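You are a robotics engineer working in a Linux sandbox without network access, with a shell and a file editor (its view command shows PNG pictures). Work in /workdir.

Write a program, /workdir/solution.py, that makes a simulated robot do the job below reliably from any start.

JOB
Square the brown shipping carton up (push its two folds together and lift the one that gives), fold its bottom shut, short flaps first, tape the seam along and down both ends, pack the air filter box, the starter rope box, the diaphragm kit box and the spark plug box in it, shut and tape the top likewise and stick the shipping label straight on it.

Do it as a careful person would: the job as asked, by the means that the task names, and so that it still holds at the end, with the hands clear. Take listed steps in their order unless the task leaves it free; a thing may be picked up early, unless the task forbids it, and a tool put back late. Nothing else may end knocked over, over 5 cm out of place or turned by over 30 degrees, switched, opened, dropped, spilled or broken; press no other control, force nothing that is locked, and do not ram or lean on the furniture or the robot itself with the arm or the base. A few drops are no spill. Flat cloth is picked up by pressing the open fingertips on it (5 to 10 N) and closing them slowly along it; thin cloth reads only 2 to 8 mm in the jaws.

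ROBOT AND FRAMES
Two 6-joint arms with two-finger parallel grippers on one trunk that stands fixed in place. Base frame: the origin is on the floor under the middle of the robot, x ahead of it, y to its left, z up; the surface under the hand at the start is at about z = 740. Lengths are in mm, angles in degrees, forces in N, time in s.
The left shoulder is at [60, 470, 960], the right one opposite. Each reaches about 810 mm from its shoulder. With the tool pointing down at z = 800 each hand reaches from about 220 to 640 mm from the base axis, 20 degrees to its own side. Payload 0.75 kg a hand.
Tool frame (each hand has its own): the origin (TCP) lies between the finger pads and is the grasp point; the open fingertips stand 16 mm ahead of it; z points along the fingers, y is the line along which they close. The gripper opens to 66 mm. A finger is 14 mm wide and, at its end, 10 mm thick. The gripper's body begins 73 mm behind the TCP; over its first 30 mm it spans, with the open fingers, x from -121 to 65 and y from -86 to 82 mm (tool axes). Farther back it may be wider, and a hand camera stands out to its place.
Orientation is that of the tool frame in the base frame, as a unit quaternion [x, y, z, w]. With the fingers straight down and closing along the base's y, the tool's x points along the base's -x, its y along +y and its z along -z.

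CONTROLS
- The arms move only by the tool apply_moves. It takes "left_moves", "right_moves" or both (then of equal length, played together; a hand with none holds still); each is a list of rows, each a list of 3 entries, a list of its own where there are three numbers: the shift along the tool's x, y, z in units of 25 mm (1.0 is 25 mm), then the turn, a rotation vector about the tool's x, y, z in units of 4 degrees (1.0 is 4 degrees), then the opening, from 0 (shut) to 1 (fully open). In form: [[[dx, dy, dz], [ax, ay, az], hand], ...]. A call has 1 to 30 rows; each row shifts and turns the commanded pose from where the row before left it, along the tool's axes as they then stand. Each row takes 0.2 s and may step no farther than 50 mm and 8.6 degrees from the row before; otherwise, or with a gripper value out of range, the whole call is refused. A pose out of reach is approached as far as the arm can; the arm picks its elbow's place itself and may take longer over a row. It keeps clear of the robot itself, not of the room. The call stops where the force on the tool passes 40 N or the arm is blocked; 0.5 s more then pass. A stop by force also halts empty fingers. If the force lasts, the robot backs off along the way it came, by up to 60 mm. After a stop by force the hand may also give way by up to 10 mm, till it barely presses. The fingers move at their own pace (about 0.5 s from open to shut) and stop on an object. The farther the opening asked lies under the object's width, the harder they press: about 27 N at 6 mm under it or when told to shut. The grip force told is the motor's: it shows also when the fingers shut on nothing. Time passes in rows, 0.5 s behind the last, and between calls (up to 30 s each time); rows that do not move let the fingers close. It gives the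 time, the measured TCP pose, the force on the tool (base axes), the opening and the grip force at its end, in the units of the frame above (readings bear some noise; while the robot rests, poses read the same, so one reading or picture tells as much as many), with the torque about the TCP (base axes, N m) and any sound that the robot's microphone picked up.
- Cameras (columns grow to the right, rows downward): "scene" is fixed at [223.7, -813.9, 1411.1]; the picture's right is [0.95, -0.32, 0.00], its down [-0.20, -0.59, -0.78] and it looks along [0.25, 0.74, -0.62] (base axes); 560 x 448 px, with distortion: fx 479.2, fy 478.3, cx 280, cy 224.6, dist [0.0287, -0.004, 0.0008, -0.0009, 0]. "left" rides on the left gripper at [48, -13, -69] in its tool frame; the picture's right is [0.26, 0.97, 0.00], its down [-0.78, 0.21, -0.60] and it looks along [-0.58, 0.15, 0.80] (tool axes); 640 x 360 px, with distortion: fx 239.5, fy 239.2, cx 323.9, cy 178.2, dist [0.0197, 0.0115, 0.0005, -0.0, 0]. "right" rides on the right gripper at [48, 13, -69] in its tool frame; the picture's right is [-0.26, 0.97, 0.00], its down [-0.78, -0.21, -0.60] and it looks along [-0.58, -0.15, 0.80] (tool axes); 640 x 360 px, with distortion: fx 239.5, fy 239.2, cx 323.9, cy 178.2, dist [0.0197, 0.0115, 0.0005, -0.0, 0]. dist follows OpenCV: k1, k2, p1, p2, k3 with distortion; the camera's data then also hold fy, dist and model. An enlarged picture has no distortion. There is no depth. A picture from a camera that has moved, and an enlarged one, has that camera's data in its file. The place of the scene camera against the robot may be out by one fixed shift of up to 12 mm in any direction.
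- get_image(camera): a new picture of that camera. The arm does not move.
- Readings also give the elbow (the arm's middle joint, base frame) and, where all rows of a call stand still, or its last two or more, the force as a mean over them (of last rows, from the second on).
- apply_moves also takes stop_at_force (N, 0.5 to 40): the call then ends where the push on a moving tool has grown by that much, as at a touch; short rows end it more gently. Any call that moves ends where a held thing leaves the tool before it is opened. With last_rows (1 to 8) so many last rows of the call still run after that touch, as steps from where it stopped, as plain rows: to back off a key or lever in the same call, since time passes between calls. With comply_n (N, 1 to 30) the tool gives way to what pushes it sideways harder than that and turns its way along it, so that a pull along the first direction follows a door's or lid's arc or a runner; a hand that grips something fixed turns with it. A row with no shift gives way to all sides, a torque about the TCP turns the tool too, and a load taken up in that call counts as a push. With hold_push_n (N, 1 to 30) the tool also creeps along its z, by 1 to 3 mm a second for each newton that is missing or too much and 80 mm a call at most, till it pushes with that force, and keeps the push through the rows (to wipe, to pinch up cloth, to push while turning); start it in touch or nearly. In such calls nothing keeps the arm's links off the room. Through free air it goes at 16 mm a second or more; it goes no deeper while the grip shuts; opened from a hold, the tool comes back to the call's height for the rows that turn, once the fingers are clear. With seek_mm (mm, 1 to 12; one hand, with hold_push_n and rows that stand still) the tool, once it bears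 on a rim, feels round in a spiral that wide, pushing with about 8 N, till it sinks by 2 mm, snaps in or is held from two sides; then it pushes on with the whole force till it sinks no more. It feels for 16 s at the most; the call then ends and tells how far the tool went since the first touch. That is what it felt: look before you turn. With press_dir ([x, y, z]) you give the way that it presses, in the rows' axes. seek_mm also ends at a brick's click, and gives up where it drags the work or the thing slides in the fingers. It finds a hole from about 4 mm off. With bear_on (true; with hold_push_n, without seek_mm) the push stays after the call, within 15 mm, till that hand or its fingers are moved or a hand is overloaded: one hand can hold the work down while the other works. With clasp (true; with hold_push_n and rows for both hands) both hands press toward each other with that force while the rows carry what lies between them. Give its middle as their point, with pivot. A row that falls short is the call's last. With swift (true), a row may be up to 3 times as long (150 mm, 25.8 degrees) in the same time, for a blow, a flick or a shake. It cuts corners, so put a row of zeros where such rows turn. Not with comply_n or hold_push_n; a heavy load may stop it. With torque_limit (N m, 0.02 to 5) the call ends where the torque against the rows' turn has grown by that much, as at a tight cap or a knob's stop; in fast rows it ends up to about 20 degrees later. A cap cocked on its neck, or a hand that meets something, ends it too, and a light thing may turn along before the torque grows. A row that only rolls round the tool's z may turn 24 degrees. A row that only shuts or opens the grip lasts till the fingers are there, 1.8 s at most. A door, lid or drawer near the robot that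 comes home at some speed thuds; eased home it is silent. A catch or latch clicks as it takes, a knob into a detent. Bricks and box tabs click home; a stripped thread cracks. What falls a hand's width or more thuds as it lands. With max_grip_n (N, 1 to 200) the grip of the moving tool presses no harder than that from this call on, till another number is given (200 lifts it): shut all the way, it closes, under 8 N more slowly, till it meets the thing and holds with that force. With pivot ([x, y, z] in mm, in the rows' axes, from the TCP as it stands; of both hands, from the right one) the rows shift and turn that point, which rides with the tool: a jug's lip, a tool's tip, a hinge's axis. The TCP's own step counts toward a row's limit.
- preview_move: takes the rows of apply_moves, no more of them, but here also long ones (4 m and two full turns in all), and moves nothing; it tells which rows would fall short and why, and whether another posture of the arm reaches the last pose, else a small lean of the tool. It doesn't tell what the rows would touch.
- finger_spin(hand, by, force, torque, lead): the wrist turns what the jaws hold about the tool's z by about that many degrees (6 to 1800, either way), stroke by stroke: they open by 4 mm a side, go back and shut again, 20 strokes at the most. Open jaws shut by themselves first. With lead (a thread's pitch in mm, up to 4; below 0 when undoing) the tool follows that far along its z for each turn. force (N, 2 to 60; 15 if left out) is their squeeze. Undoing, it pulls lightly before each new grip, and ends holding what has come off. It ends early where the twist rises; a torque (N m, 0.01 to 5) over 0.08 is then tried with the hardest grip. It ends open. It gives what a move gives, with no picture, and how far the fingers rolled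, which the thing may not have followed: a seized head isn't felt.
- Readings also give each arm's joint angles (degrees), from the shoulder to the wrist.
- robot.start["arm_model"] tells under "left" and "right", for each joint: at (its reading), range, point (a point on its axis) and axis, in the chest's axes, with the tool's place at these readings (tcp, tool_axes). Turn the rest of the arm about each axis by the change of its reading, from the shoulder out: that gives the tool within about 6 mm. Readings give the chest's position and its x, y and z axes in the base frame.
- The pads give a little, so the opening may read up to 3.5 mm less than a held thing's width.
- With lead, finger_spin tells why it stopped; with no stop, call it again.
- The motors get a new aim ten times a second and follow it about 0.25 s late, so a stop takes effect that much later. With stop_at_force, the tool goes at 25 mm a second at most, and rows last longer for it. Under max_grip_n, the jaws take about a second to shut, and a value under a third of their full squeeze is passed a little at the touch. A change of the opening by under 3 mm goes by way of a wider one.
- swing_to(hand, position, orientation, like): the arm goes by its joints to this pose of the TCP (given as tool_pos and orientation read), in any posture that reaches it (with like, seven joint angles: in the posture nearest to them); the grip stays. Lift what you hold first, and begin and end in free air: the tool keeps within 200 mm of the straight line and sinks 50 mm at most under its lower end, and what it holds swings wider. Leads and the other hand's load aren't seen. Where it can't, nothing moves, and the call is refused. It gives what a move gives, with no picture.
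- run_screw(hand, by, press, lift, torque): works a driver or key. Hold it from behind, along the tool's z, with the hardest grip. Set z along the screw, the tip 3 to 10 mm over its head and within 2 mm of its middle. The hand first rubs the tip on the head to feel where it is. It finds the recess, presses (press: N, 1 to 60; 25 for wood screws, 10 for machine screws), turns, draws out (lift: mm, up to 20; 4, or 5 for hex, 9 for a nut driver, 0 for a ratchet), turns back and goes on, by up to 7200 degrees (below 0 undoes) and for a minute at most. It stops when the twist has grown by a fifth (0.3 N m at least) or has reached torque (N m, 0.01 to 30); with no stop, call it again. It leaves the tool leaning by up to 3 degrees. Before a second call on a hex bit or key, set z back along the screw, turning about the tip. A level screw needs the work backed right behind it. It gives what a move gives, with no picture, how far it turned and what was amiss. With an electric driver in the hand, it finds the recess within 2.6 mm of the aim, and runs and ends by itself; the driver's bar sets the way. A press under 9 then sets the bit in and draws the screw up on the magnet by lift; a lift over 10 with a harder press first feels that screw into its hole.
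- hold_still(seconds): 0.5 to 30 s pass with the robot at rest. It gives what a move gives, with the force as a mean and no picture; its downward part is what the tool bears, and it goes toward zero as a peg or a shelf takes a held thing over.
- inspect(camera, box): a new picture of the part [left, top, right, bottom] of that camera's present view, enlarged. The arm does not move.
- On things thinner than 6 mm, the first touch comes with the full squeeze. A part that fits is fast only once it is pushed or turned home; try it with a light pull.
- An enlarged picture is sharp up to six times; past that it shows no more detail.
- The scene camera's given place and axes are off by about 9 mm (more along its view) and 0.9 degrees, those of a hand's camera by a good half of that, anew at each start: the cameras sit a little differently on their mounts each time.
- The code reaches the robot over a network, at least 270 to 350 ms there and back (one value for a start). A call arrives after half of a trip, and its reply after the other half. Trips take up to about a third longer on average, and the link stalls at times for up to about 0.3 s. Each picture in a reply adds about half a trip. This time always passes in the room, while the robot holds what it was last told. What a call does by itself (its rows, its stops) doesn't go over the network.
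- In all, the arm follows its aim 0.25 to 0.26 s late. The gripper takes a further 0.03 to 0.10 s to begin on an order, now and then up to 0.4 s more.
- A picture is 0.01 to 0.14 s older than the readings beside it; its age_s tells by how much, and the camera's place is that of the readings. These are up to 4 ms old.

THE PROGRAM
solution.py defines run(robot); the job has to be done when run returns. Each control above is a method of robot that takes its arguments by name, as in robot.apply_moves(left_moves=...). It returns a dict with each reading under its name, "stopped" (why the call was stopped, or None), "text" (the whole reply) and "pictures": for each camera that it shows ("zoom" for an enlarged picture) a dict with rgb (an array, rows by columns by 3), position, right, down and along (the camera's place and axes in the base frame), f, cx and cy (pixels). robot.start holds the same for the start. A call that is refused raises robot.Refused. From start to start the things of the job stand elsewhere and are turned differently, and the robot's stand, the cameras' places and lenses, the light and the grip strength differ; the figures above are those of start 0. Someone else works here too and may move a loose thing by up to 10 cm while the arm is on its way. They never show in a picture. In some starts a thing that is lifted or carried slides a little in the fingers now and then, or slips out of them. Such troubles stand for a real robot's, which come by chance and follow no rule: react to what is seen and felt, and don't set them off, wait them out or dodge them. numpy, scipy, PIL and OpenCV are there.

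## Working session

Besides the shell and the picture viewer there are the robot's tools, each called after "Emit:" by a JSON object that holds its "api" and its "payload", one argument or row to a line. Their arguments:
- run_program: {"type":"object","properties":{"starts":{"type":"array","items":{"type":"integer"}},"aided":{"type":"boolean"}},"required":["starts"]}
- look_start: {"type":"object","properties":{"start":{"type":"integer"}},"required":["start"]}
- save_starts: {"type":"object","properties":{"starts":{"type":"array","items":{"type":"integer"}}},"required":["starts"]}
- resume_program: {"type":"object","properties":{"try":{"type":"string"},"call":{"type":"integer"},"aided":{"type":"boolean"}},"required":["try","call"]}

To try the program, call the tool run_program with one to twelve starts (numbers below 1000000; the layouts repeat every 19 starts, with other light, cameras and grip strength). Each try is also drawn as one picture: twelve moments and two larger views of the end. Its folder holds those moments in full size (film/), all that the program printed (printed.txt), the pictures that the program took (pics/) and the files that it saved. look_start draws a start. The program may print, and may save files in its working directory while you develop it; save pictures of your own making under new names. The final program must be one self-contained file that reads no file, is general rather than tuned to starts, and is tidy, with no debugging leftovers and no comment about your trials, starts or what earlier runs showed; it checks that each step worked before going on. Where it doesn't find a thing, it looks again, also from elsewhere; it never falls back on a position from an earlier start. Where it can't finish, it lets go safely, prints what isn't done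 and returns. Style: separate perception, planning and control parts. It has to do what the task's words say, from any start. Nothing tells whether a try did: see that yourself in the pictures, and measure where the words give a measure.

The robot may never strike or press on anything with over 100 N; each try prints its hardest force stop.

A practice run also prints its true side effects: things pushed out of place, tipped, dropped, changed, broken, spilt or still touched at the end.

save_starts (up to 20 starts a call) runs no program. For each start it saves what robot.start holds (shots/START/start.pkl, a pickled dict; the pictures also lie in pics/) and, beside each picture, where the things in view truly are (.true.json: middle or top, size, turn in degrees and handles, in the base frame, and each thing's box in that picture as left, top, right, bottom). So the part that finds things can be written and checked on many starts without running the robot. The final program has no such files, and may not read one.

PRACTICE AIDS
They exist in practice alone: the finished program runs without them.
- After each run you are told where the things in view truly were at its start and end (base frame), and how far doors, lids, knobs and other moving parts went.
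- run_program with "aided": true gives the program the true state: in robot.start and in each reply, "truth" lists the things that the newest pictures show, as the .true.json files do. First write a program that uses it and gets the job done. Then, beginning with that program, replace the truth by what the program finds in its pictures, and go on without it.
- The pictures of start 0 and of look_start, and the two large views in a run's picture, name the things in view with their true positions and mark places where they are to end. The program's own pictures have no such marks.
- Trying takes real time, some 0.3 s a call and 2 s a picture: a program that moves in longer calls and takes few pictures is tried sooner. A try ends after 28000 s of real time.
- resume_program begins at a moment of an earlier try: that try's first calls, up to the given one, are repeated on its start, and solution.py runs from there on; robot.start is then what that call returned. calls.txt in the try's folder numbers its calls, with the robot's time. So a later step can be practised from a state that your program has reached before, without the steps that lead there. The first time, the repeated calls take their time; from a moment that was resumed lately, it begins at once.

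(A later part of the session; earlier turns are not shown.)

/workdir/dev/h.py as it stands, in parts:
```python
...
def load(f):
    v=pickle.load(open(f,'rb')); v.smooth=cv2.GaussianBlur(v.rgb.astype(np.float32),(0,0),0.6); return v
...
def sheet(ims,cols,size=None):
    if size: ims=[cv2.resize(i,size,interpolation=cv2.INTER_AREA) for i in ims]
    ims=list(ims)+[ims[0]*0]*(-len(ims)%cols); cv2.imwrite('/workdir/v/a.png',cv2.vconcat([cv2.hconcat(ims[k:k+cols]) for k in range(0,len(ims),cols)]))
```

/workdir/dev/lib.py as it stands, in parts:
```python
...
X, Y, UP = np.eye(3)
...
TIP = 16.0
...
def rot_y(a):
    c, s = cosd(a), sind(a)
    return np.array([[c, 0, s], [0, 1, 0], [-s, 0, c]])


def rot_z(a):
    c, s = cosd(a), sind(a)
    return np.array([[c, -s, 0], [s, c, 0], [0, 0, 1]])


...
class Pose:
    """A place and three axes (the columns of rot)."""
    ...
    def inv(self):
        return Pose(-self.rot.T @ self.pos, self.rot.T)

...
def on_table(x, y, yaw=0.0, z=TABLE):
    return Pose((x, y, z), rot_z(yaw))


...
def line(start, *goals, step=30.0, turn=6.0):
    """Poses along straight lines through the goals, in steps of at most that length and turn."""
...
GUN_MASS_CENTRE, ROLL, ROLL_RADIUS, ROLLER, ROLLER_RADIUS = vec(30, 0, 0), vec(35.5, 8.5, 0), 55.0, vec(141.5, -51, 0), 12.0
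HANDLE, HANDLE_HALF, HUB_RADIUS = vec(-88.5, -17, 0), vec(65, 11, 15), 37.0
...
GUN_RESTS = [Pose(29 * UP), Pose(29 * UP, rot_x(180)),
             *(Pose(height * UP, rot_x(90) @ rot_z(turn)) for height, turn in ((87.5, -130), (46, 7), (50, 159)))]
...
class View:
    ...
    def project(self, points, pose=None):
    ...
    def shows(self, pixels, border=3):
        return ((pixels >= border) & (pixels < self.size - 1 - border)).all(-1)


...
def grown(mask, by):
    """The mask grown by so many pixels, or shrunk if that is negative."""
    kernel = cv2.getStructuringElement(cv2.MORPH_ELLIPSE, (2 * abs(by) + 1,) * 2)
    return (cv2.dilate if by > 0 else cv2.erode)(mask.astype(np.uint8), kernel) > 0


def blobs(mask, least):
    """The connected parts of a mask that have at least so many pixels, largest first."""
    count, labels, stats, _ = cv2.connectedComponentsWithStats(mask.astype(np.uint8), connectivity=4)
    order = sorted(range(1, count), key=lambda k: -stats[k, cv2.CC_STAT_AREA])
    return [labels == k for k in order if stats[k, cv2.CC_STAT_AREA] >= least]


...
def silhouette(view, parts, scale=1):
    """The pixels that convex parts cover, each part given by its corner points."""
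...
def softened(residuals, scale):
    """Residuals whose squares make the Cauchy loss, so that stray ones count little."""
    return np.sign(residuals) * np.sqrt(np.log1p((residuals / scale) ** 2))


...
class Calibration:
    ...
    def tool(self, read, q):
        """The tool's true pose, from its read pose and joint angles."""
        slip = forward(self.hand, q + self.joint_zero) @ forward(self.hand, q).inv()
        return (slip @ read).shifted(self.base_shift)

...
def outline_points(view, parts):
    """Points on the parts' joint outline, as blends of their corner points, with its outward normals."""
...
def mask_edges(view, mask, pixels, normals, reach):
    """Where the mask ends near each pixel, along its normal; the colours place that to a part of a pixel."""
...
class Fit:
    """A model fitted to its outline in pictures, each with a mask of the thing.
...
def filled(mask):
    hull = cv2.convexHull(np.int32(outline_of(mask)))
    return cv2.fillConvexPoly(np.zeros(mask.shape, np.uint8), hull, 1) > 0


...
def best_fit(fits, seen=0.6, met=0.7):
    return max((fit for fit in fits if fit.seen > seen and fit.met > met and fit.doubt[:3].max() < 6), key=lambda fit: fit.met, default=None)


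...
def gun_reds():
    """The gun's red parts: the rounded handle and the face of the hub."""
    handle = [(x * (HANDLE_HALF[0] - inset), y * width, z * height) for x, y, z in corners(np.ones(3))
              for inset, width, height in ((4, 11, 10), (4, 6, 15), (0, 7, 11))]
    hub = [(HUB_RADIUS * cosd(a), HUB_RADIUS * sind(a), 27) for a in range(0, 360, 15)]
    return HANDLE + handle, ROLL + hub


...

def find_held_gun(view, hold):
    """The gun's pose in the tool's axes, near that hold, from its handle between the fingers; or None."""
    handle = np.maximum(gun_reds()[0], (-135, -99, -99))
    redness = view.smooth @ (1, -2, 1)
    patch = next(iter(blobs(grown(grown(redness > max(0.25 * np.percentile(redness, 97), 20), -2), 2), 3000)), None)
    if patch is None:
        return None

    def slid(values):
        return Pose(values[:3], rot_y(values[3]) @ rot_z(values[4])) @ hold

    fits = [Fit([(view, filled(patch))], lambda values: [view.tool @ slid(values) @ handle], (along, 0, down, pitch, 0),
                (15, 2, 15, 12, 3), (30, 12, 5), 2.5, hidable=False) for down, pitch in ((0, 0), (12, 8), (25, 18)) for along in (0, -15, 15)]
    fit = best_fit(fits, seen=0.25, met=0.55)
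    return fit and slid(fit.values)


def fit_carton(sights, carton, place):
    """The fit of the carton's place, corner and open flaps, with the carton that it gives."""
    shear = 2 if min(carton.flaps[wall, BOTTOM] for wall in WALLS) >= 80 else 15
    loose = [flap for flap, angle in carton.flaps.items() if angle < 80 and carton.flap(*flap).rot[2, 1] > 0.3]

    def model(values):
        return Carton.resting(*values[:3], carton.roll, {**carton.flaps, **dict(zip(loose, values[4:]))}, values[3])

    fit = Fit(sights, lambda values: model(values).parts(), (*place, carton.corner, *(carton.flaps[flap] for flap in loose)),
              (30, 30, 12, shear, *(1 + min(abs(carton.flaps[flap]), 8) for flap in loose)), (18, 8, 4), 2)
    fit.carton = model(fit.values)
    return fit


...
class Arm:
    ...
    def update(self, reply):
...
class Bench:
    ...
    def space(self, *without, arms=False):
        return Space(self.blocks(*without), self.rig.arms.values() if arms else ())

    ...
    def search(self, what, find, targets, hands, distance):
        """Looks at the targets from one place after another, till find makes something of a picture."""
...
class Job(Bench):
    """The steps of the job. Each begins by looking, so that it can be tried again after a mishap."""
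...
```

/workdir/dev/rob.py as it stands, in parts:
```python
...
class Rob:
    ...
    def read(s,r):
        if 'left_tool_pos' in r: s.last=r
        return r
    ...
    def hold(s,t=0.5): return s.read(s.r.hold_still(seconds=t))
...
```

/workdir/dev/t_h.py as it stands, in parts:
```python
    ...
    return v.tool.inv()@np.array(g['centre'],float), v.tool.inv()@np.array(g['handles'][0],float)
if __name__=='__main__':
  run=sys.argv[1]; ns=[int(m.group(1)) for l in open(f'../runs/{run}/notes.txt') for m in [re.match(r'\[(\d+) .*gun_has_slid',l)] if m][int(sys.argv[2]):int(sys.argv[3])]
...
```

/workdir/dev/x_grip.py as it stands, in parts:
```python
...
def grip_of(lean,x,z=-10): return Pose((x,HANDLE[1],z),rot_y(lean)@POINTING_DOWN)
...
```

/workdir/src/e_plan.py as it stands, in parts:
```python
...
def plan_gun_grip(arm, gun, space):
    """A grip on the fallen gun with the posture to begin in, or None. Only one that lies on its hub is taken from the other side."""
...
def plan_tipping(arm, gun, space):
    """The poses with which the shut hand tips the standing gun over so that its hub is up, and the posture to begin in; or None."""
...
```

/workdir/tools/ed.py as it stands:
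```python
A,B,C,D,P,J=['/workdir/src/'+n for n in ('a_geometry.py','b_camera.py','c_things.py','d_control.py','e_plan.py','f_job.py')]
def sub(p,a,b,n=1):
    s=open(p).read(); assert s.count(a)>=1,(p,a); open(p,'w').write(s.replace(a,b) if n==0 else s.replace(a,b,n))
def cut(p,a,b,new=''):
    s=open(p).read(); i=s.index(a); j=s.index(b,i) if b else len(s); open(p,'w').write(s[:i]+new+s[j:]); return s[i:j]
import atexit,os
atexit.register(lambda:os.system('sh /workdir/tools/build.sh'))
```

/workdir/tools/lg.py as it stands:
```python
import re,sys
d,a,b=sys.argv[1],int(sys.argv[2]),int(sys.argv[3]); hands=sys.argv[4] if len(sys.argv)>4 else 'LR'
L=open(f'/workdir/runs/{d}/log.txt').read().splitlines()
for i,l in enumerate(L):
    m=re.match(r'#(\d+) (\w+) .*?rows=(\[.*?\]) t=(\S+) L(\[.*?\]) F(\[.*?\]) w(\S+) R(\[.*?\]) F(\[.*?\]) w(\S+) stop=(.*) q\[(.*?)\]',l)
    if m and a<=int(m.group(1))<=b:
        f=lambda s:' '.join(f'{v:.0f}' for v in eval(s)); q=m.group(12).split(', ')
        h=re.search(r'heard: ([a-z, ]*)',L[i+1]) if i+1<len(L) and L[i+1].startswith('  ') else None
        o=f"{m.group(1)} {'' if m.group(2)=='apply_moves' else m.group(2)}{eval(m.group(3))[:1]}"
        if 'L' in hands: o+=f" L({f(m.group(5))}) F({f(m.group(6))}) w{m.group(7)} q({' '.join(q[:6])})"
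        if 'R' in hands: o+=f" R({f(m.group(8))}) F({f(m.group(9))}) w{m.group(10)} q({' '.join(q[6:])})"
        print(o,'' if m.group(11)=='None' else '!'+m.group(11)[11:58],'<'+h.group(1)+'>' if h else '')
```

```bash
cd /workdir/dev; cat > t_v.py <<'E'
from h import *
ims=[]
for a in sys.argv[1:]:
    r,ns=a.split(':'); d=glob.glob(f'../runs/{r[:3]}_start{r[3:]}')[0]
    for n in ns.split(','):
        v=load(f'{d}/views/{int(n):04d}.view'); im=v.rgb[...,::-1].copy(); cv2.putText(im,f'{r}:{n}',(5,25),0,.8,(255,255,0),2); ims.append(im)
sheet(ims,3,(480,270))
E
ls ../runs/074_start57/views | tr '\n' ' '; python3 t_v.py 07457:63,66,70 07357:82,84,86 07476:167,172,174
```

```text
0004.view 0006.view 0008.view 0011.view 0014.view 0016.view 0018.view 0020.view 0023.view 0025.view 0028.view 0031.view 0033.view 0035.view 0037.view 0042.view 0044.view 0046.view 0049.view 0051.view 0055.view 0061.view 0063.view 0066.view 0068.view 0070.view 0072.view 0075.view 0082.view 0087.view 0089.view 0092.view 0094.view 0096.view 0098.view 0101.view 0108.view 0113.view 0115.view 0118.view 0120.view 0122.view 0124.view 0127.view 0134.view 0140.view 0142.view 0145.view 0147.view 0149.view 0151.view 0155.view 0162.view 0168.view 0170.view 0173.view 0175.view Traceback (most recent call last):
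  File "/workdir/dev/t_v.py", line 6, in <module>
    v=load(f'{d}/views/{int(n):04d}.view'); im=v.rgb[...,::-1].copy(); cv2.putText(im,f'{r}:{n}',(5,25),0,.8,(255,255,0),2); ims.append(im)
  File "/workdir/dev/h.py", line 56, in load
    v=pickle.load(open(f,'rb')); v.smooth=cv2.GaussianBlur(v.rgb.astype(np.float32),(0,0),0.6); return v
                  ~~~~^^^^^^^^
FileNotFoundError: [Errno 2] No such file or directory: '../runs/073_start57/views/0082.view'
```

```bash
cd /workdir/dev; python3 t_v.py 07457:63,66,70 07357:81,84,86 07476:167,172,174
```

```text
(no output)
```

View /workdir/v/a.png

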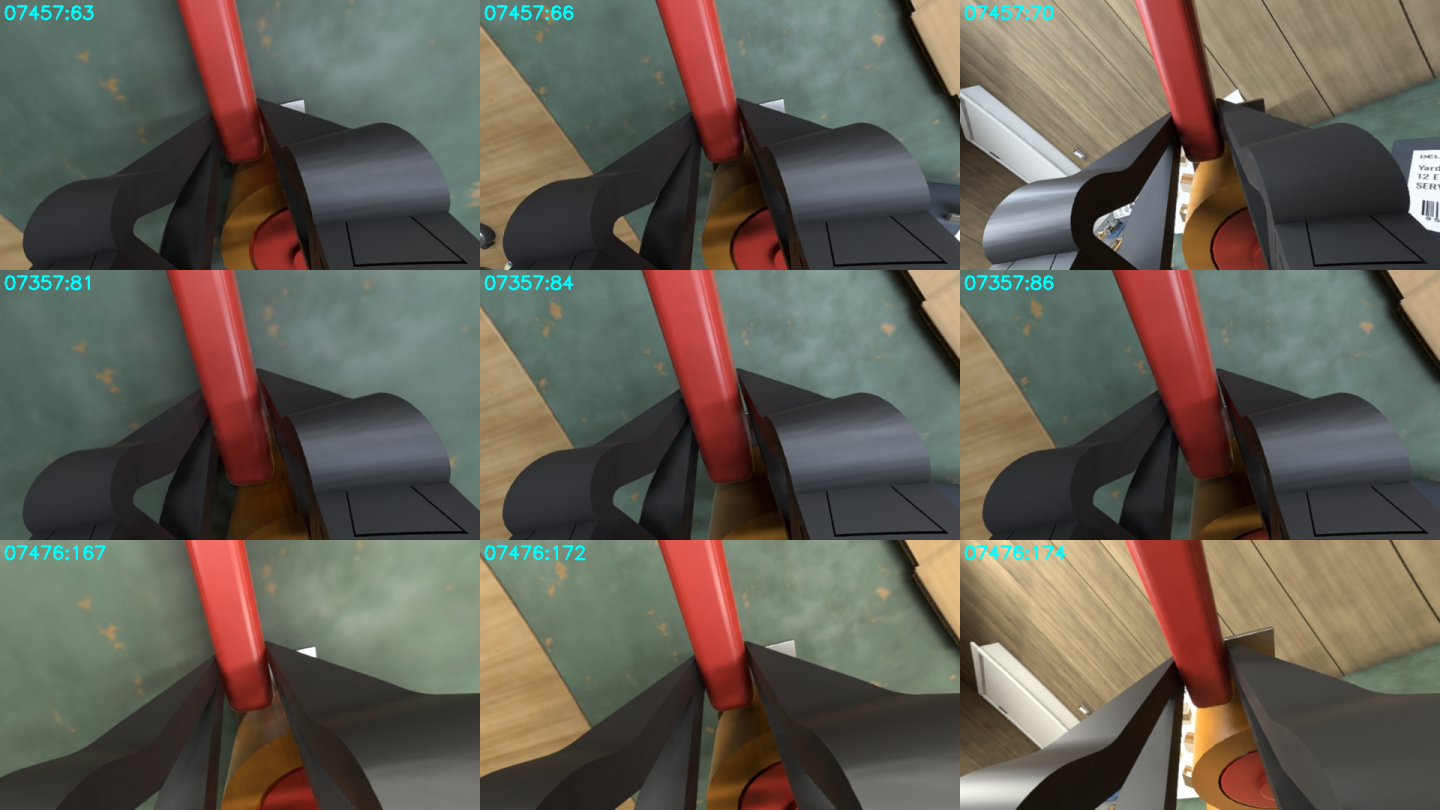

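```bash
cd /workdir; python3 tools/lg.py 074_start76 187 201 R; cd dev; cat > t_t.py <<'E'
from h import *
import pickle
d=pickle.load(open('../runs/074_start76/ck_s2.pkl','rb')); job=Job(d['rig']); vars(job).update(d['state']['job']); arm=job.rig.right
for rest in GUN_RESTS[2:]:
    for yaw in range(-180,180,1):
        g=on_table(503.7,-643.2,yaw)@rest
        if np.abs(g@HANDLE-(427.2,-688.3,774.2)).max()<1.5: job.gun=g; print(yaw,g.pos,g@ROLL,g@ROLLER); break
sp=job.space(arms=True); print(plan_gun_grip(arm,job.gun,sp))
path,q=plan_tipping(arm,job.gun,sp); print(q,path[1].rot,-job.gun.rot[:,2])
for p in path: print(p.pos,p@(TIP*UP),job.gun.inv()@(p@(TIP*UP)))
for r in (57,76,45,48,54):
    v=load(sorted(glob.glob(f'../runs/07[24]_start{r}/views/*.view'))[1]); print(r,(v.read.inv()@v.told).pos,v.focal,(v.read.inv()@v.told).rot[:,2]*100)
E
python3 t_t.py
```

```text
188 [6] R(326 -696 1010) F(4 -4 1) w65.7 q(-48 -8 110 14 68 -78)  
190 [26] R(508 -588 935) F(-5 3 -0) w0.0 q(-23 13 101 27 50 109)  
191 [26] R(540 -639 958) F(0 -1 -4) w0.0 q(-28 20 86 26 59 109)  
192 [21] R(358 -614 1060) F(4 -2 1) w66.1 q(-27 -10 101 1 82 -19)  
194 [6] R(267 -705 1079) F(2 -4 1) w66.1 q(-57 -15 104 14 83 -85)  
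196 [6] R(390 -629 992) F(1 0 2) w66.1 q(-26 -1 105 1 70 -18)  
198 [6] R(324 -696 1010) F(3 -2 0) w66.1 q(-48 -8 111 14 68 -79)  
200 [26] R(508 -588 936) F(-5 1 0) w0.0 q(-24 13 102 27 50 109)  
201 [26] R(538 -640 957) F(-0 -0 -3) w0.0 q(-28 20 86 26 59 109)  
-150 [ 503.7 -643.2  790. ] [ 535.  -625.1  794.8] [ 602.3 -586.3  888.3]
None
[-22.5  13.6 103.3  25.9  50.3 113. ] [[ 0.8  0.5  0.4]
 [ 0.5 -0.9  0.2]
 [ 0.4  0.  -0.9]] [ 0.5 -0.9 -0. ]
[ 503.2 -583.5  919.3] [ 509.  -580.1  904.8] [ 74.9 -94.2  52. ]
[ 503.2 -583.5  849.3] [ 509.  -580.1  834.8] [ 49.8 -28.8  52. ]
[ 514.7 -603.4  849.3] [ 520.5 -600.   834.8] [ 49.8 -28.8  29. ]
[ 545.7 -657.1  865.3] [ 551.5 -653.7  850.8] [ 55.6 -43.8 -33. ]
[ 533.2 -635.4  939.3] [ 539.  -632.   924.8] [  82.1 -112.9   -8. ]
57 [ 49.2  11.2 -69.8] [239.5 239.2] [-57.3 -15.3  80.5]
76 [ 49.   11.6 -69.8] [239.5 239.2] [-57.5 -15.3  80.3]
45 [ 49.   12.3 -70.5] [239.5 239.2] [-57.6 -15.2  80.3]
48 [ 49.   11.8 -70.2] [239.5 239.2] [-57.5 -15.6  80.3]
54 [ 48.7  12.4 -70. ] [239.5 239.2] [-57.5 -15.6  80.4]
```

```bash
cd /workdir; PYTHONPATH=tools python3 - <<'E'
from ed import *
cut(C,'def find_held_gun','def fit_carton','''def find_held_gun(view, hold):
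    """The gun's pose in the tool's axes, near that hold, from its handle and hub between the fingers; or None."""
    handle, hub = gun_reds()
    logs = np.log(view.smooth + 6)
    red = grown(grown((logs @ (1, -1, 0) > 0.45) & (logs @ (1, -2, 1) > 0.4), -2), 2)
    patches = blobs(red, 400)[:2]
    if not patches or patches[0].sum() < 3000:
        return None

    def slid(values):
        return Pose(values[:3], rot_y(values[3]) @ rot_z(values[4])) @ hold

    def parts(values):
        gun = view.tool @ slid(values)
        return [gun @ np.maximum(handle, (-135, -99, -99)), gun @ hub]

    mask = np.any([filled(patch) for patch in patches], axis=0)
    fits = [Fit([(view, mask)], parts, (along, 0, down, pitch, 0), (15, 2, 15, 12, 3), (30, 12, 5), 2.5, hidable=False)
            for down, pitch in ((0, 0), (8, 10), (20, 20)) for along in (0, -15, 15)]
    fit = best_fit(fits, seen=0.1, met=0.35)
    return fit and slid(fit.values)


''')
E
cd dev; cat > t_h3.py <<'E'
from h import *
from x_grip import grip_of
import re
ims=[]; show=sys.argv[2:] 
for run in sys.argv[1].split(','):
  for l in open(f'../runs/{run}/notes.txt'):
    m=re.search(r'GRIP (.*)',l)
    if m: H=grip_of(*eval(m.group(1))).inv(); print('\n',m.group(1),end=' '); continue
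    m=re.match(r'\[(\d+) .*\]\s+(\w+) pitch(\S+) yaw(\S+) hd\[(.*?)\]',l)
    if not m or m.group(2)=='open': continue
    n=int(m.group(1)); f=f'../runs/{run}/views/{n:04d}.view'
    if not os.path.exists(f): f=f'../runs/{run}/views/{n-1:04d}.view'
    v=load(f); F=find_held_gun(v,H)
    if F is None: print(m.group(2)[:2],'None',end=' | '); 
    else:
        S=H.inv()@F; p=np.degrees(np.arctan2(-S.rot[2,0],S.rot[0,0]))
        if m.group(2)=='shut': R=F
        print(f"{m.group(2)[:2]} {m.group(3)}/{p:.0f} d{np.linalg.norm(F@ROLLER-R@ROLLER):.0f}",end=' | ')
    if f'{run[-2:]}:{n}' in show:
        im=v.rgb[...,::-1].copy(); logs=np.log(v.smooth+6); red=grown(grown((logs@(1,-1,0)>0.45)&(logs@(1,-2,1)>0.4),-2),2); im[red&~grown(red,-1)]=(255,0,255)
        for P,c in((H,(255,255,0)),(F,(0,255,0))):
            if P:
                for part in (np.maximum(gun_reds()[0],(-135,-99,-99)),gun_reds()[1]): cv2.polylines(im,[cv2.convexHull(np.int32(v.project(v.tool@P@part)))],True,c)
        ims.append(im)
if ims: sheet(ims,3,(480,270))
E
python3 t_h3.py 074_start57,074_start76,073_start57,073_start76 57:63 57:70 57:173 76:167 76:174 57:81 57:86 57:67 76:82
```

```text
 (15, -36, 8) sh 0/5 d0 | li 0/5 d2 | wa 0/5 d3 | re 1/1 d9 | ti 1/-5 d37 | ba 0/5 d5 | 
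 (15, -40, 8) sh 0/5 d0 | li 1/6 d5 | wa 0/6 d5 | re 1/2 d9 | ti 1/7 d6 | ba 1/6 d4 | 
 (15, -33, 8) sh -0/4 d0 | li 1/5 d3 | wa -0/5 d3 | re 0/1 d8 | ti 0/5 d8 | ba -1/5 d8 | 
 (15, -36, 4) sh 1/7 d0 | li 2/6 d8 | wa 3/7 d9 | re 2/4 d12 | ti 3/8 d10 | ba 0/6 d12 | 
 (30, -42, 9) sh 1/6 d0 | li 32/35 d92 | wa 33/35 d93 | 
 (22, -38, 8) sh -0/-6 d0 | li 0/2 d34 | wa 0/2 d37 | re 3/15 d76 | ti 4/9 d64 | ba 3/10 d65 | 
 (22, -42, 8) sh -0/6 d0 | li 0/6 d1 | wa 0/7 d2 | re 0/-1 d28 | ti 1/6 d5 | ba 1/3 d13 | 
 (22, -35, 8) sh 0/5 d0 | li 0/5 d2 | wa 1/5 d3 | re 1/8 d9 | ti 1/0 d13 | ba 1/6 d5 | 
 (22, -38, 4) sh 1/6 d0 | li 3/7 d10 | wa 3/7 d9 | re 3/9 d14 | ti 3/4 d13 | ba 2/7 d10 | 
 (22, -38, 12) sh 0/3 d0 | li 3/7 d14 | wa 6/10 d22 | re 19/21 d61 | ti 20/20 d56 | 
 (22, -62) sh 0/-9 d0 | li 13/17 d102 | wa 32/22 d109 | 
 (22, -54) sh 0/-3 d0 | li 3/6 d55 | wa 11/15 d84 | 
 (22, -46) sh 3/9 d0 | li 3/9 d19 | wa 4/9 d19 | re 4/5 d21 | ti 4/8 d16 | ba 4/10 d20 | 
 (30, -62, -4) sh 0/-2 d0 | li 8/10 d44 | wa 19/24 d94 | 
 (12, -54, -13) sh 0/5 d0 | li 9/14 d42 | wa 19/7 d30 | 
 (22, -38) sh 2/8 d0 | li 3/8 d16 | wa 3/8 d16 | re 3/2 d22 | ti 3/8 d17 | ba 3/8 d15 | 
 (12, -62) sh 0/11 d0 | li 10/12 d14 | wa 22/24 d53 | 
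 (12, -54) sh 0/11 d0 | li 6/6 d14 | wa 7/9 d4 | 
```

View /workdir/v/a.png

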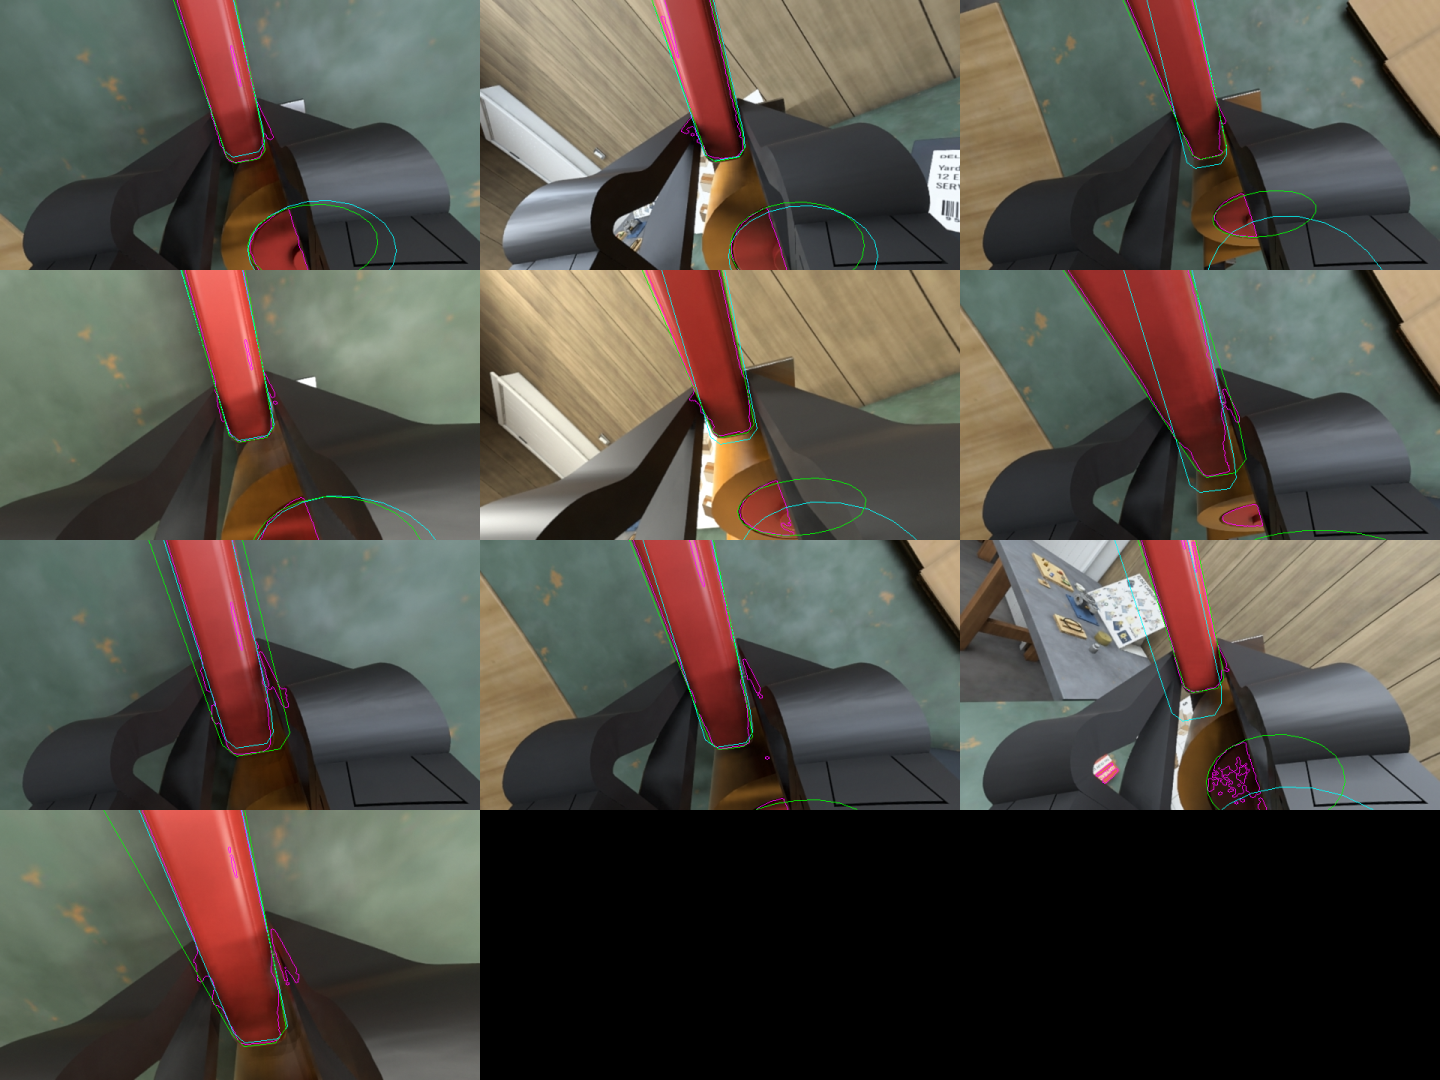

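```bash
cd /workdir; PYTHONPATH=tools python3 - <<'E'
from ed import *
cut(C,'def find_held_gun','def fit_carton','''def find_held_gun(view, hold):
    """The gun's pose in the tool's axes, near that hold, from its handle and hub between the fingers; or None."""
    handle, hub = gun_reds()
    logs = np.log(view.smooth + 6)
    red = (logs @ (1, -1, 0) > 0.45) & (logs @ (1, -2, 1) > 0.4) & (view.smooth @ (1, -1, 0) > 22)
    red = grown(grown(grown(red, 2), -5), 3)
    if red.sum() < 3000:
        return None

    def slid(values):
        return Pose(values[:3], rot_y(values[3]) @ rot_z(values[4])) @ hold

    def parts(values):
        gun = view.tool @ slid(values)
        return [gun @ np.maximum(handle, (-135, -99, -99)), gun @ hub]

    def covers(fit):
        shape = silhouette(view, parts(fit.values))
        return (shape & red).sum() - 0.5 * (silhouette(view, parts(fit.values)[:1]) & ~red).sum()

    fit = max((Fit([(view, red)], parts, (along, 0, down, pitch, 0), (15, 2, 15, 12, 3), (20, 10, 5), 2.5, hidable=False)
               for down, pitch in ((0, 0), (0, 12), (0, 28), (12, 0), (12, 20)) for along in (0, -12, 12)), key=covers)
    return slid(fit.values) if covers(fit) > 0.75 * red.sum() else None


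''')
E
cd dev; sed -i 's/red=grown(grown((logs@(1,-1,0)>0.45)&(logs@(1,-2,1)>0.4),-2),2)/red=grown(grown(grown((logs@(1,-1,0)>0.45)\&(logs@(1,-2,1)>0.4)\&(v.smooth@(1,-1,0)>22),2),-5),3)/' t_h3.py; time python3 t_h3.py 074_start57,074_start76,073_start57,073_start76
```

```text
 (15, -36, 8) sh 0/4 d0 | li 0/3 d4 | wa 0/3 d4 | re 1/1 d8 | ti 1/2 d6 | ba 0/1 d10 | 
 (15, -40, 8) sh 0/4 d0 | li 1/2 d8 | wa 0/1 d9 | re 1/0 d11 | ti 1/3 d5 | ba 1/3 d6 | 
 (15, -33, 8) sh -0/4 d0 | li 1/3 d6 | wa -0/2 d8 | re 0/0 d10 | ti 0/2 d8 | ba -1/1 d12 | 
 (15, -36, 4) sh 1/5 d0 | li 2/4 d10 | wa 3/4 d11 | re 2/2 d13 | ti 3/0 d20 | ba 0/2 d15 | 
 (30, -42, 9) sh 1/4 d0 | li 32/34 d98 | wa 33/34 d100 | 
 (22, -38, 8) sh -0/5 d0 | li 0/6 d3 | wa 0/6 d2 | re 3/7 d10 | ti 4/11 d25 | ba 3/8 d11 | 
 (22, -42, 8) sh -0/5 d0 | li 0/5 d1 | wa 0/5 d1 | re 0/5 d4 | ti 1/3 d7 | ba 1/6 d8 | 
 (22, -35, 8) sh 0/4 d0 | li 0/4 d1 | wa 1/4 d2 | re 1/4 d3 | ti 1/0 d14 | ba 1/5 d3 | 
 (22, -38, 4) sh 1/5 d0 | li 3/5 d10 | wa 3/6 d10 | re 3/6 d11 | ti 3/1 d20 | ba 2/6 d11 | 
 (22, -38, 12) sh 0/2 d0 | li 3/5 d9 | wa 6/7 d18 | re 19/20 d64 | ti 20/19 d61 | 
 (22, -62) sh 0/2 d0 | li 13/17 d55 | wa 32/34 d116 | 
 (22, -54) sh 0/2 d0 | li 3/6 d15 | wa 11/16 d50 | 
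 (22, -46) sh 3/8 d0 | li 3/5 d18 | wa 4/4 d18 | re 4/-12 d56 | ti 4/3 d21 | ba 4/4 d20 | 
 (30, -62, -4) sh 0/2 d0 | li 8/11 d33 | wa 19/23 d77 | 
 (12, -54, -13) sh 0/2 d0 | li 9/14 d40 | wa 19/21 d66 | 
 (22, -38) sh 2/7 d0 | li 3/3 d21 | wa 3/3 d22 | re 3/0 d27 | ti 3/2 d24 | ba 3/3 d23 | 
 (12, -62) sh 0/2 d0 | li 10/12 d37 | wa 22/26 d87 | 
 (12, -54) sh 0/4 d0 | li 6/7 d9 | wa 7/9 d16 | 
real	2m17.913s
user	2m15.961s
sys	0m0.330s
```

```bash
cd /workdir/dev; cat > t_h4.py <<'E'
from h import *
from x_grip import grip_of
import re
def redmask(view):
    logs = np.log(view.smooth + 6)
    red = (logs @ (1, -1, 0) > 0.45) & (logs @ (1, -2, 1) > 0.4) & (view.smooth @ (1, -1, 0) > 15)
    return grown(grown(grown(red, 2), -5), 3)
handle,hub=gun_reds(); handle=np.maximum(handle,(-135,-99,-99))
def diff(v0,v1,hold,dbg=None):
    def parts(x): 
        g=v0.tool@Pose((x[0],0,x[1]),rot_y(x[2]))@hold; return [g@handle,g@hub]
    b,n=outline_points(v0,parts((0,0,0))); px=v0.project(b@np.concatenate(parts((0,0,0))))
    ok=v0.shows(px,4); b,n,px=b[ok],n[ok],px[ok]
    e0,g0=mask_edges(v0,redmask(v0),px,n,8); e1,g1=mask_edges(v1,redmask(v1),e0,n,14)
    g=g0&g1&v0.shows(e0,4)&v0.shows(e1,4); d=((e1-e0)*n).sum(1)
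    def res(x): return (((v0.project(b@np.concatenate(parts(x)))-px+x[3:5])*n).sum(1)-d)[g]
    x=np.zeros(5)
    for sc in (4,1.5): x=least_squares(lambda x:np.r_[softened(res(x),sc),x/(8,8,8,.5,.5)],x).x
    if dbg is not None:
        im=v1.rgb[...,::-1].copy()
        for p,q,k in zip(e0,e1,g):
            if k: cv2.line(im,tuple(np.int32(p)),tuple(np.int32(p+3*(q-p))),(0,255,0))
        dbg.append(im)
    S=Pose((x[0],0,x[1]),rot_y(x[2]))@hold
    return x,np.linalg.norm(S@ROLLER-hold@ROLLER),np.percentile(np.abs(d[g]),(50,75)),g.sum()/g0.sum(),hold.inv()@S
if __name__=='__main__':
 ims=[]; show=sys.argv[2:] 
 for run in sys.argv[1].split(','):
  for l in open(f'../runs/{run}/notes.txt'):
    m=re.search(r'GRIP (.*)',l)
    if m: H=grip_of(*eval(m.group(1))).inv(); print('\n',m.group(1).replace(' ',''),end=' '); continue
    m=re.match(r'\[(\d+) .*\]\s+(\w+) pitch(\S+) yaw(\S+) hd\[(.*?)\]',l)
    if not m or m.group(2)=='open': continue
    n=int(m.group(1)); f=f'../runs/{run}/views/{n:04d}.view'
    if not os.path.exists(f): f=f'../runs/{run}/views/{n-1:04d}.view'
    v=load(f)
    if m.group(2)=='shut': v0=v; p0=float(m.group(3)); continue
    x,dr,pc,sh,S=diff(v0,v,H,ims if f'{run[-2:]}:{n}' in show else None)
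    print(f"{m.group(2)[:2]} {float(m.group(3))-p0:.0f}/{np.degrees(np.arctan2(-S.rot[2,0],S.rot[0,0])):.0f} d{dr:.0f} p{pc[0]:.1f},{pc[1]:.1f} {sh:.1f}",end=' | ')
 if ims: sheet(ims,3,(480,270))
E
time python3 t_h4.py 074_start57,074_start76,073_start57,073_start76
```

```text
 (15,-36,8) li 0/1 d3 p0.7,1.1 1.0 | wa 0/1 d3 p0.7,1.0 1.0 | re 1/0 d1 p1.9,3.4 1.0 | ti 1/0 d1 p0.6,1.2 0.8 | ba 0/1 d5 p1.4,5.6 1.0 | 
 (15,-40,8) li 1/2 d4 p1.3,2.7 1.0 | wa 0/2 d4 p1.4,2.8 1.0 | re 1/1 d2 p2.8,4.4 1.0 | ti 1/0 d2 p1.0,2.6 0.8 | ba 1/2 d5 p1.7,2.8 1.0 | 
 (15,-33,8) li 1/1 d1 p0.9,1.7 1.0 | wa 0/1 d3 p0.9,1.9 1.0 | re 0/1 d1 p1.9,3.4 1.0 | ti 0/-1 d7 p0.6,2.7 0.7 | ba -1/2 d9 p1.6,12.0 1.0 | 
 (15,-36,4) li 1/9 d28 p2.2,5.5 1.0 | wa 2/9 d27 p1.9,5.5 1.0 | re 1/8 d24 p4.8,6.7 1.0 | ti 2/10 d34 p1.7,3.1 0.8 | ba -1/8 d26 p5.3,8.5 1.0 | 
 (30,-42,9) li 31/40 d126 p6.2,9.1 0.8 | wa 32/39 d125 p6.2,9.1 0.8 | 
 (22,-38,8) li 0/3 d9 p0.9,1.5 1.0 | wa 0/3 d10 p0.9,1.5 1.0 | re 3/6 d20 p1.7,2.7 1.0 | ti 4/6 d21 p0.7,3.7 1.0 | ba 3/5 d18 p1.3,3.0 1.0 | 
 (22,-42,8) li 0/1 d2 p0.5,0.8 1.0 | wa 0/-0 d1 p0.5,0.8 1.0 | re 0/2 d8 p1.3,1.6 1.0 | ti 1/-0 d2 p0.9,2.5 1.0 | ba 1/-3 d13 p0.6,1.1 1.0 | 
 (22,-35,8) li 0/0 d1 p0.6,1.0 1.0 | wa 1/0 d1 p0.6,1.3 1.0 | re 1/0 d1 p1.0,1.4 1.0 | ti 1/-2 d8 p1.2,3.8 1.0 | ba 1/1 d3 p0.7,1.3 1.0 | 
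 (22,-38,4) li 2/7 d22 p1.8,3.9 1.0 | wa 2/7 d23 p1.6,3.9 1.0 | re 2/8 d26 p2.1,4.8 1.0 | ti 2/9 d30 p2.1,3.9 1.0 | ba 1/8 d25 p1.6,4.0 1.0 | 
 (22,-38,12) li 3/4 d11 p2.3,3.3 1.0 | wa 6/6 d20 p3.2,5.5 1.0 | re 19/20 d63 p4.7,6.6 0.7 | ti 20/18 d57 p6.0,9.9 0.6 | 
 (22,-62) li 13/15 d52 p3.2,6.7 1.0 | wa 32/11 d36 p3.8,6.7 0.6 | 
 (22,-54) li 3/5 d17 p1.8,3.2 1.0 | wa 11/12 d41 p4.2,8.0 1.0 | 
 (22,-46) Traceback (most recent call last):
  File "/workdir/dev/t_h4.py", line 38, in <module>
    x,dr,pc,sh,S=diff(v0,v,H,ims if f'{run[-2:]}:{n}' in show else None)
                 ~~~~^^^^^^^^^^^^^^^^^^^^^^^^^^^^^^^^^^^^^^^^^^^^^^^^^^^
  File "/workdir/dev/t_h4.py", line 25, in diff
    return x,np.linalg.norm(S@ROLLER-hold@ROLLER),np.percentile(np.abs(d[g]),(50,75)),g.sum()/g0.sum(),hold.inv()@S
                                                  ~~~~~~~~~~~~~^^^^^^^^^^^^^^^^^^^^^^
    return _quantile_unchecked(
        a, q, axis, out, overwrite_input, method, keepdims, weights)
    return _ureduce(a,
                    func=_quantile_ureduce_func,
    ...<5 lines>...
                    overwrite_input=overwrite_input,
                    method=method)
    r = func(a, **kwargs)
    result = _quantile(arr,
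                       quantiles=q,
    ...<2 lines>...
                       out=out,
                       weights=wgt)
    slices_having_nans = np.isnan(arr[-1, ...])
                                  ~~~^^^^^^^^^
IndexError: index -1 is out of bounds for axis 0 with size 0

real	0m5.921s
user	0m5.792s
sys	0m0.284s
```

```bash
cd /workdir/dev; python3 - <<'E'
s=open('t_h4.py').read()
s=s.replace("Pose((x[0],0,x[1]),rot_y(x[2]))@hold; return","Pose((x[0],x[4],x[1]),rot_y(x[2])@rot_z(x[3]))@hold; return").replace("parts((0,0,0))","parts(np.zeros(5))").replace("-px+x[3:5])","-px)").replace("x/(8,8,8,.5,.5)","x/(5,5,5,2,1)")
s=s.replace("    def res(x)","    if g.sum()<5: return np.zeros(5),999,(0,0),0,Pose()\n    def res(x)").replace("p{pc[0]:.1f},{pc[1]:.1f} ","y{x[3]:.0f} ")
open('t_h4.py','w').write(s)
E
time python3 t_h4.py 074_start57,074_start76,073_start57,073_start76 57:70 57:75 57:127 57:145 76:102 76:145
```

```text
 (15,-36,8) li 0/-0 d1 y-1 1.0 | wa 0/0 d0 y-1 1.0 | re 1/-4 d11 y-2 1.0 | ti 1/0 d1 y-0 0.8 | ba 0/-1 d5 y-1 1.0 | 
 (15,-40,8) li 1/-1 d2 y-1 1.0 | wa 0/-0 d1 y-1 1.0 | re 1/-3 d7 y-2 1.0 | ti 1/-1 d3 y-1 0.8 | ba 1/-1 d2 y-1 1.0 | 
 (15,-33,8) li 1/-0 d2 y-1 1.0 | wa 0/-0 d1 y-1 1.0 | re 0/-4 d11 y-2 1.0 | ti 0/-1 d7 y-0 0.7 | ba -1/-1 d7 y-1 1.0 | 
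 (15,-36,4) li 1/1 d4 y-3 1.0 | wa 2/1 d5 y-3 1.0 | re 1/-1 d1 y-3 1.0 | ti 2/6 d19 y-2 0.8 | ba -1/1 d7 y-2 1.0 | 
 (30,-42,9) li 31/11 d39 y-3 0.8 | wa 32/12 d41 y-3 0.8 | 
 (22,-38,8) li 0/1 d5 y-0 1.0 | wa 0/1 d5 y-0 1.0 | re 3/4 d12 y-1 1.0 | ti 4/4 d15 y-0 1.0 | ba 3/3 d11 y-1 1.0 | 
 (22,-42,8) li 0/0 d1 y-0 1.0 | wa 0/-1 d2 y-0 1.0 | re 0/2 d7 y-0 1.0 | ti 1/-2 d6 y-1 1.0 | ba 1/-4 d15 y-1 1.0 | 
 (22,-35,8) li 0/-0 d0 y-0 1.0 | wa 1/-0 d0 y-0 1.0 | re 1/-0 d0 y-0 1.0 | ti 1/-3 d9 y-1 1.0 | ba 1/1 d2 y-0 1.0 | 
 (22,-38,4) li 2/-0 d0 y-3 1.0 | wa 2/0 d1 y-3 1.0 | re 2/2 d6 y-3 1.0 | ti 2/3 d9 y-3 1.0 | ba 1/1 d3 y-3 1.0 | 
 (22,-38,12) li 3/3 d10 y-1 1.0 | wa 6/5 d17 y-1 1.0 | re 19/15 d47 y-1 0.7 | ti 20/12 d36 y-1 0.6 | 
 (22,-62) li 13/16 d55 y1 1.0 | wa 32/2 d8 y0 0.6 | 
 (22,-54) li 3/4 d13 y-0 1.0 | wa 11/11 d37 y-0 1.0 | 
 (22,-46) li 0/-0 d999 y0 0.0 | wa 1/-0 d999 y0 0.0 | re 1/-0 d999 y0 0.0 | ti 1/-0 d999 y0 0.0 | ba 1/-0 d999 y0 0.0 | 
 (30,-62,-4) li 8/8 d31 y-0 1.0 | wa 19/19 d68 y-0 0.7 | 
 (12,-54,-13) li 9/11 d36 y0 1.0 | wa 19/9 d29 y-0 0.7 | 
 (22,-38) li 1/-0 d999 y0 0.0 | wa 1/-0 d999 y0 0.0 | re 1/-0 d999 y0 0.0 | ti 1/-0 d999 y0 0.0 | ba 1/-0 d999 y0 0.0 | 
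 (12,-62) li 10/5 d22 y-0 1.0 | wa 22/2 d12 y-1 0.6 | 
 (12,-54) li 6/3 d11 y-1 1.0 | wa 7/5 d18 y-1 1.0 | 
real	0m6.632s
user	0m6.587s
sys	0m0.256s
```

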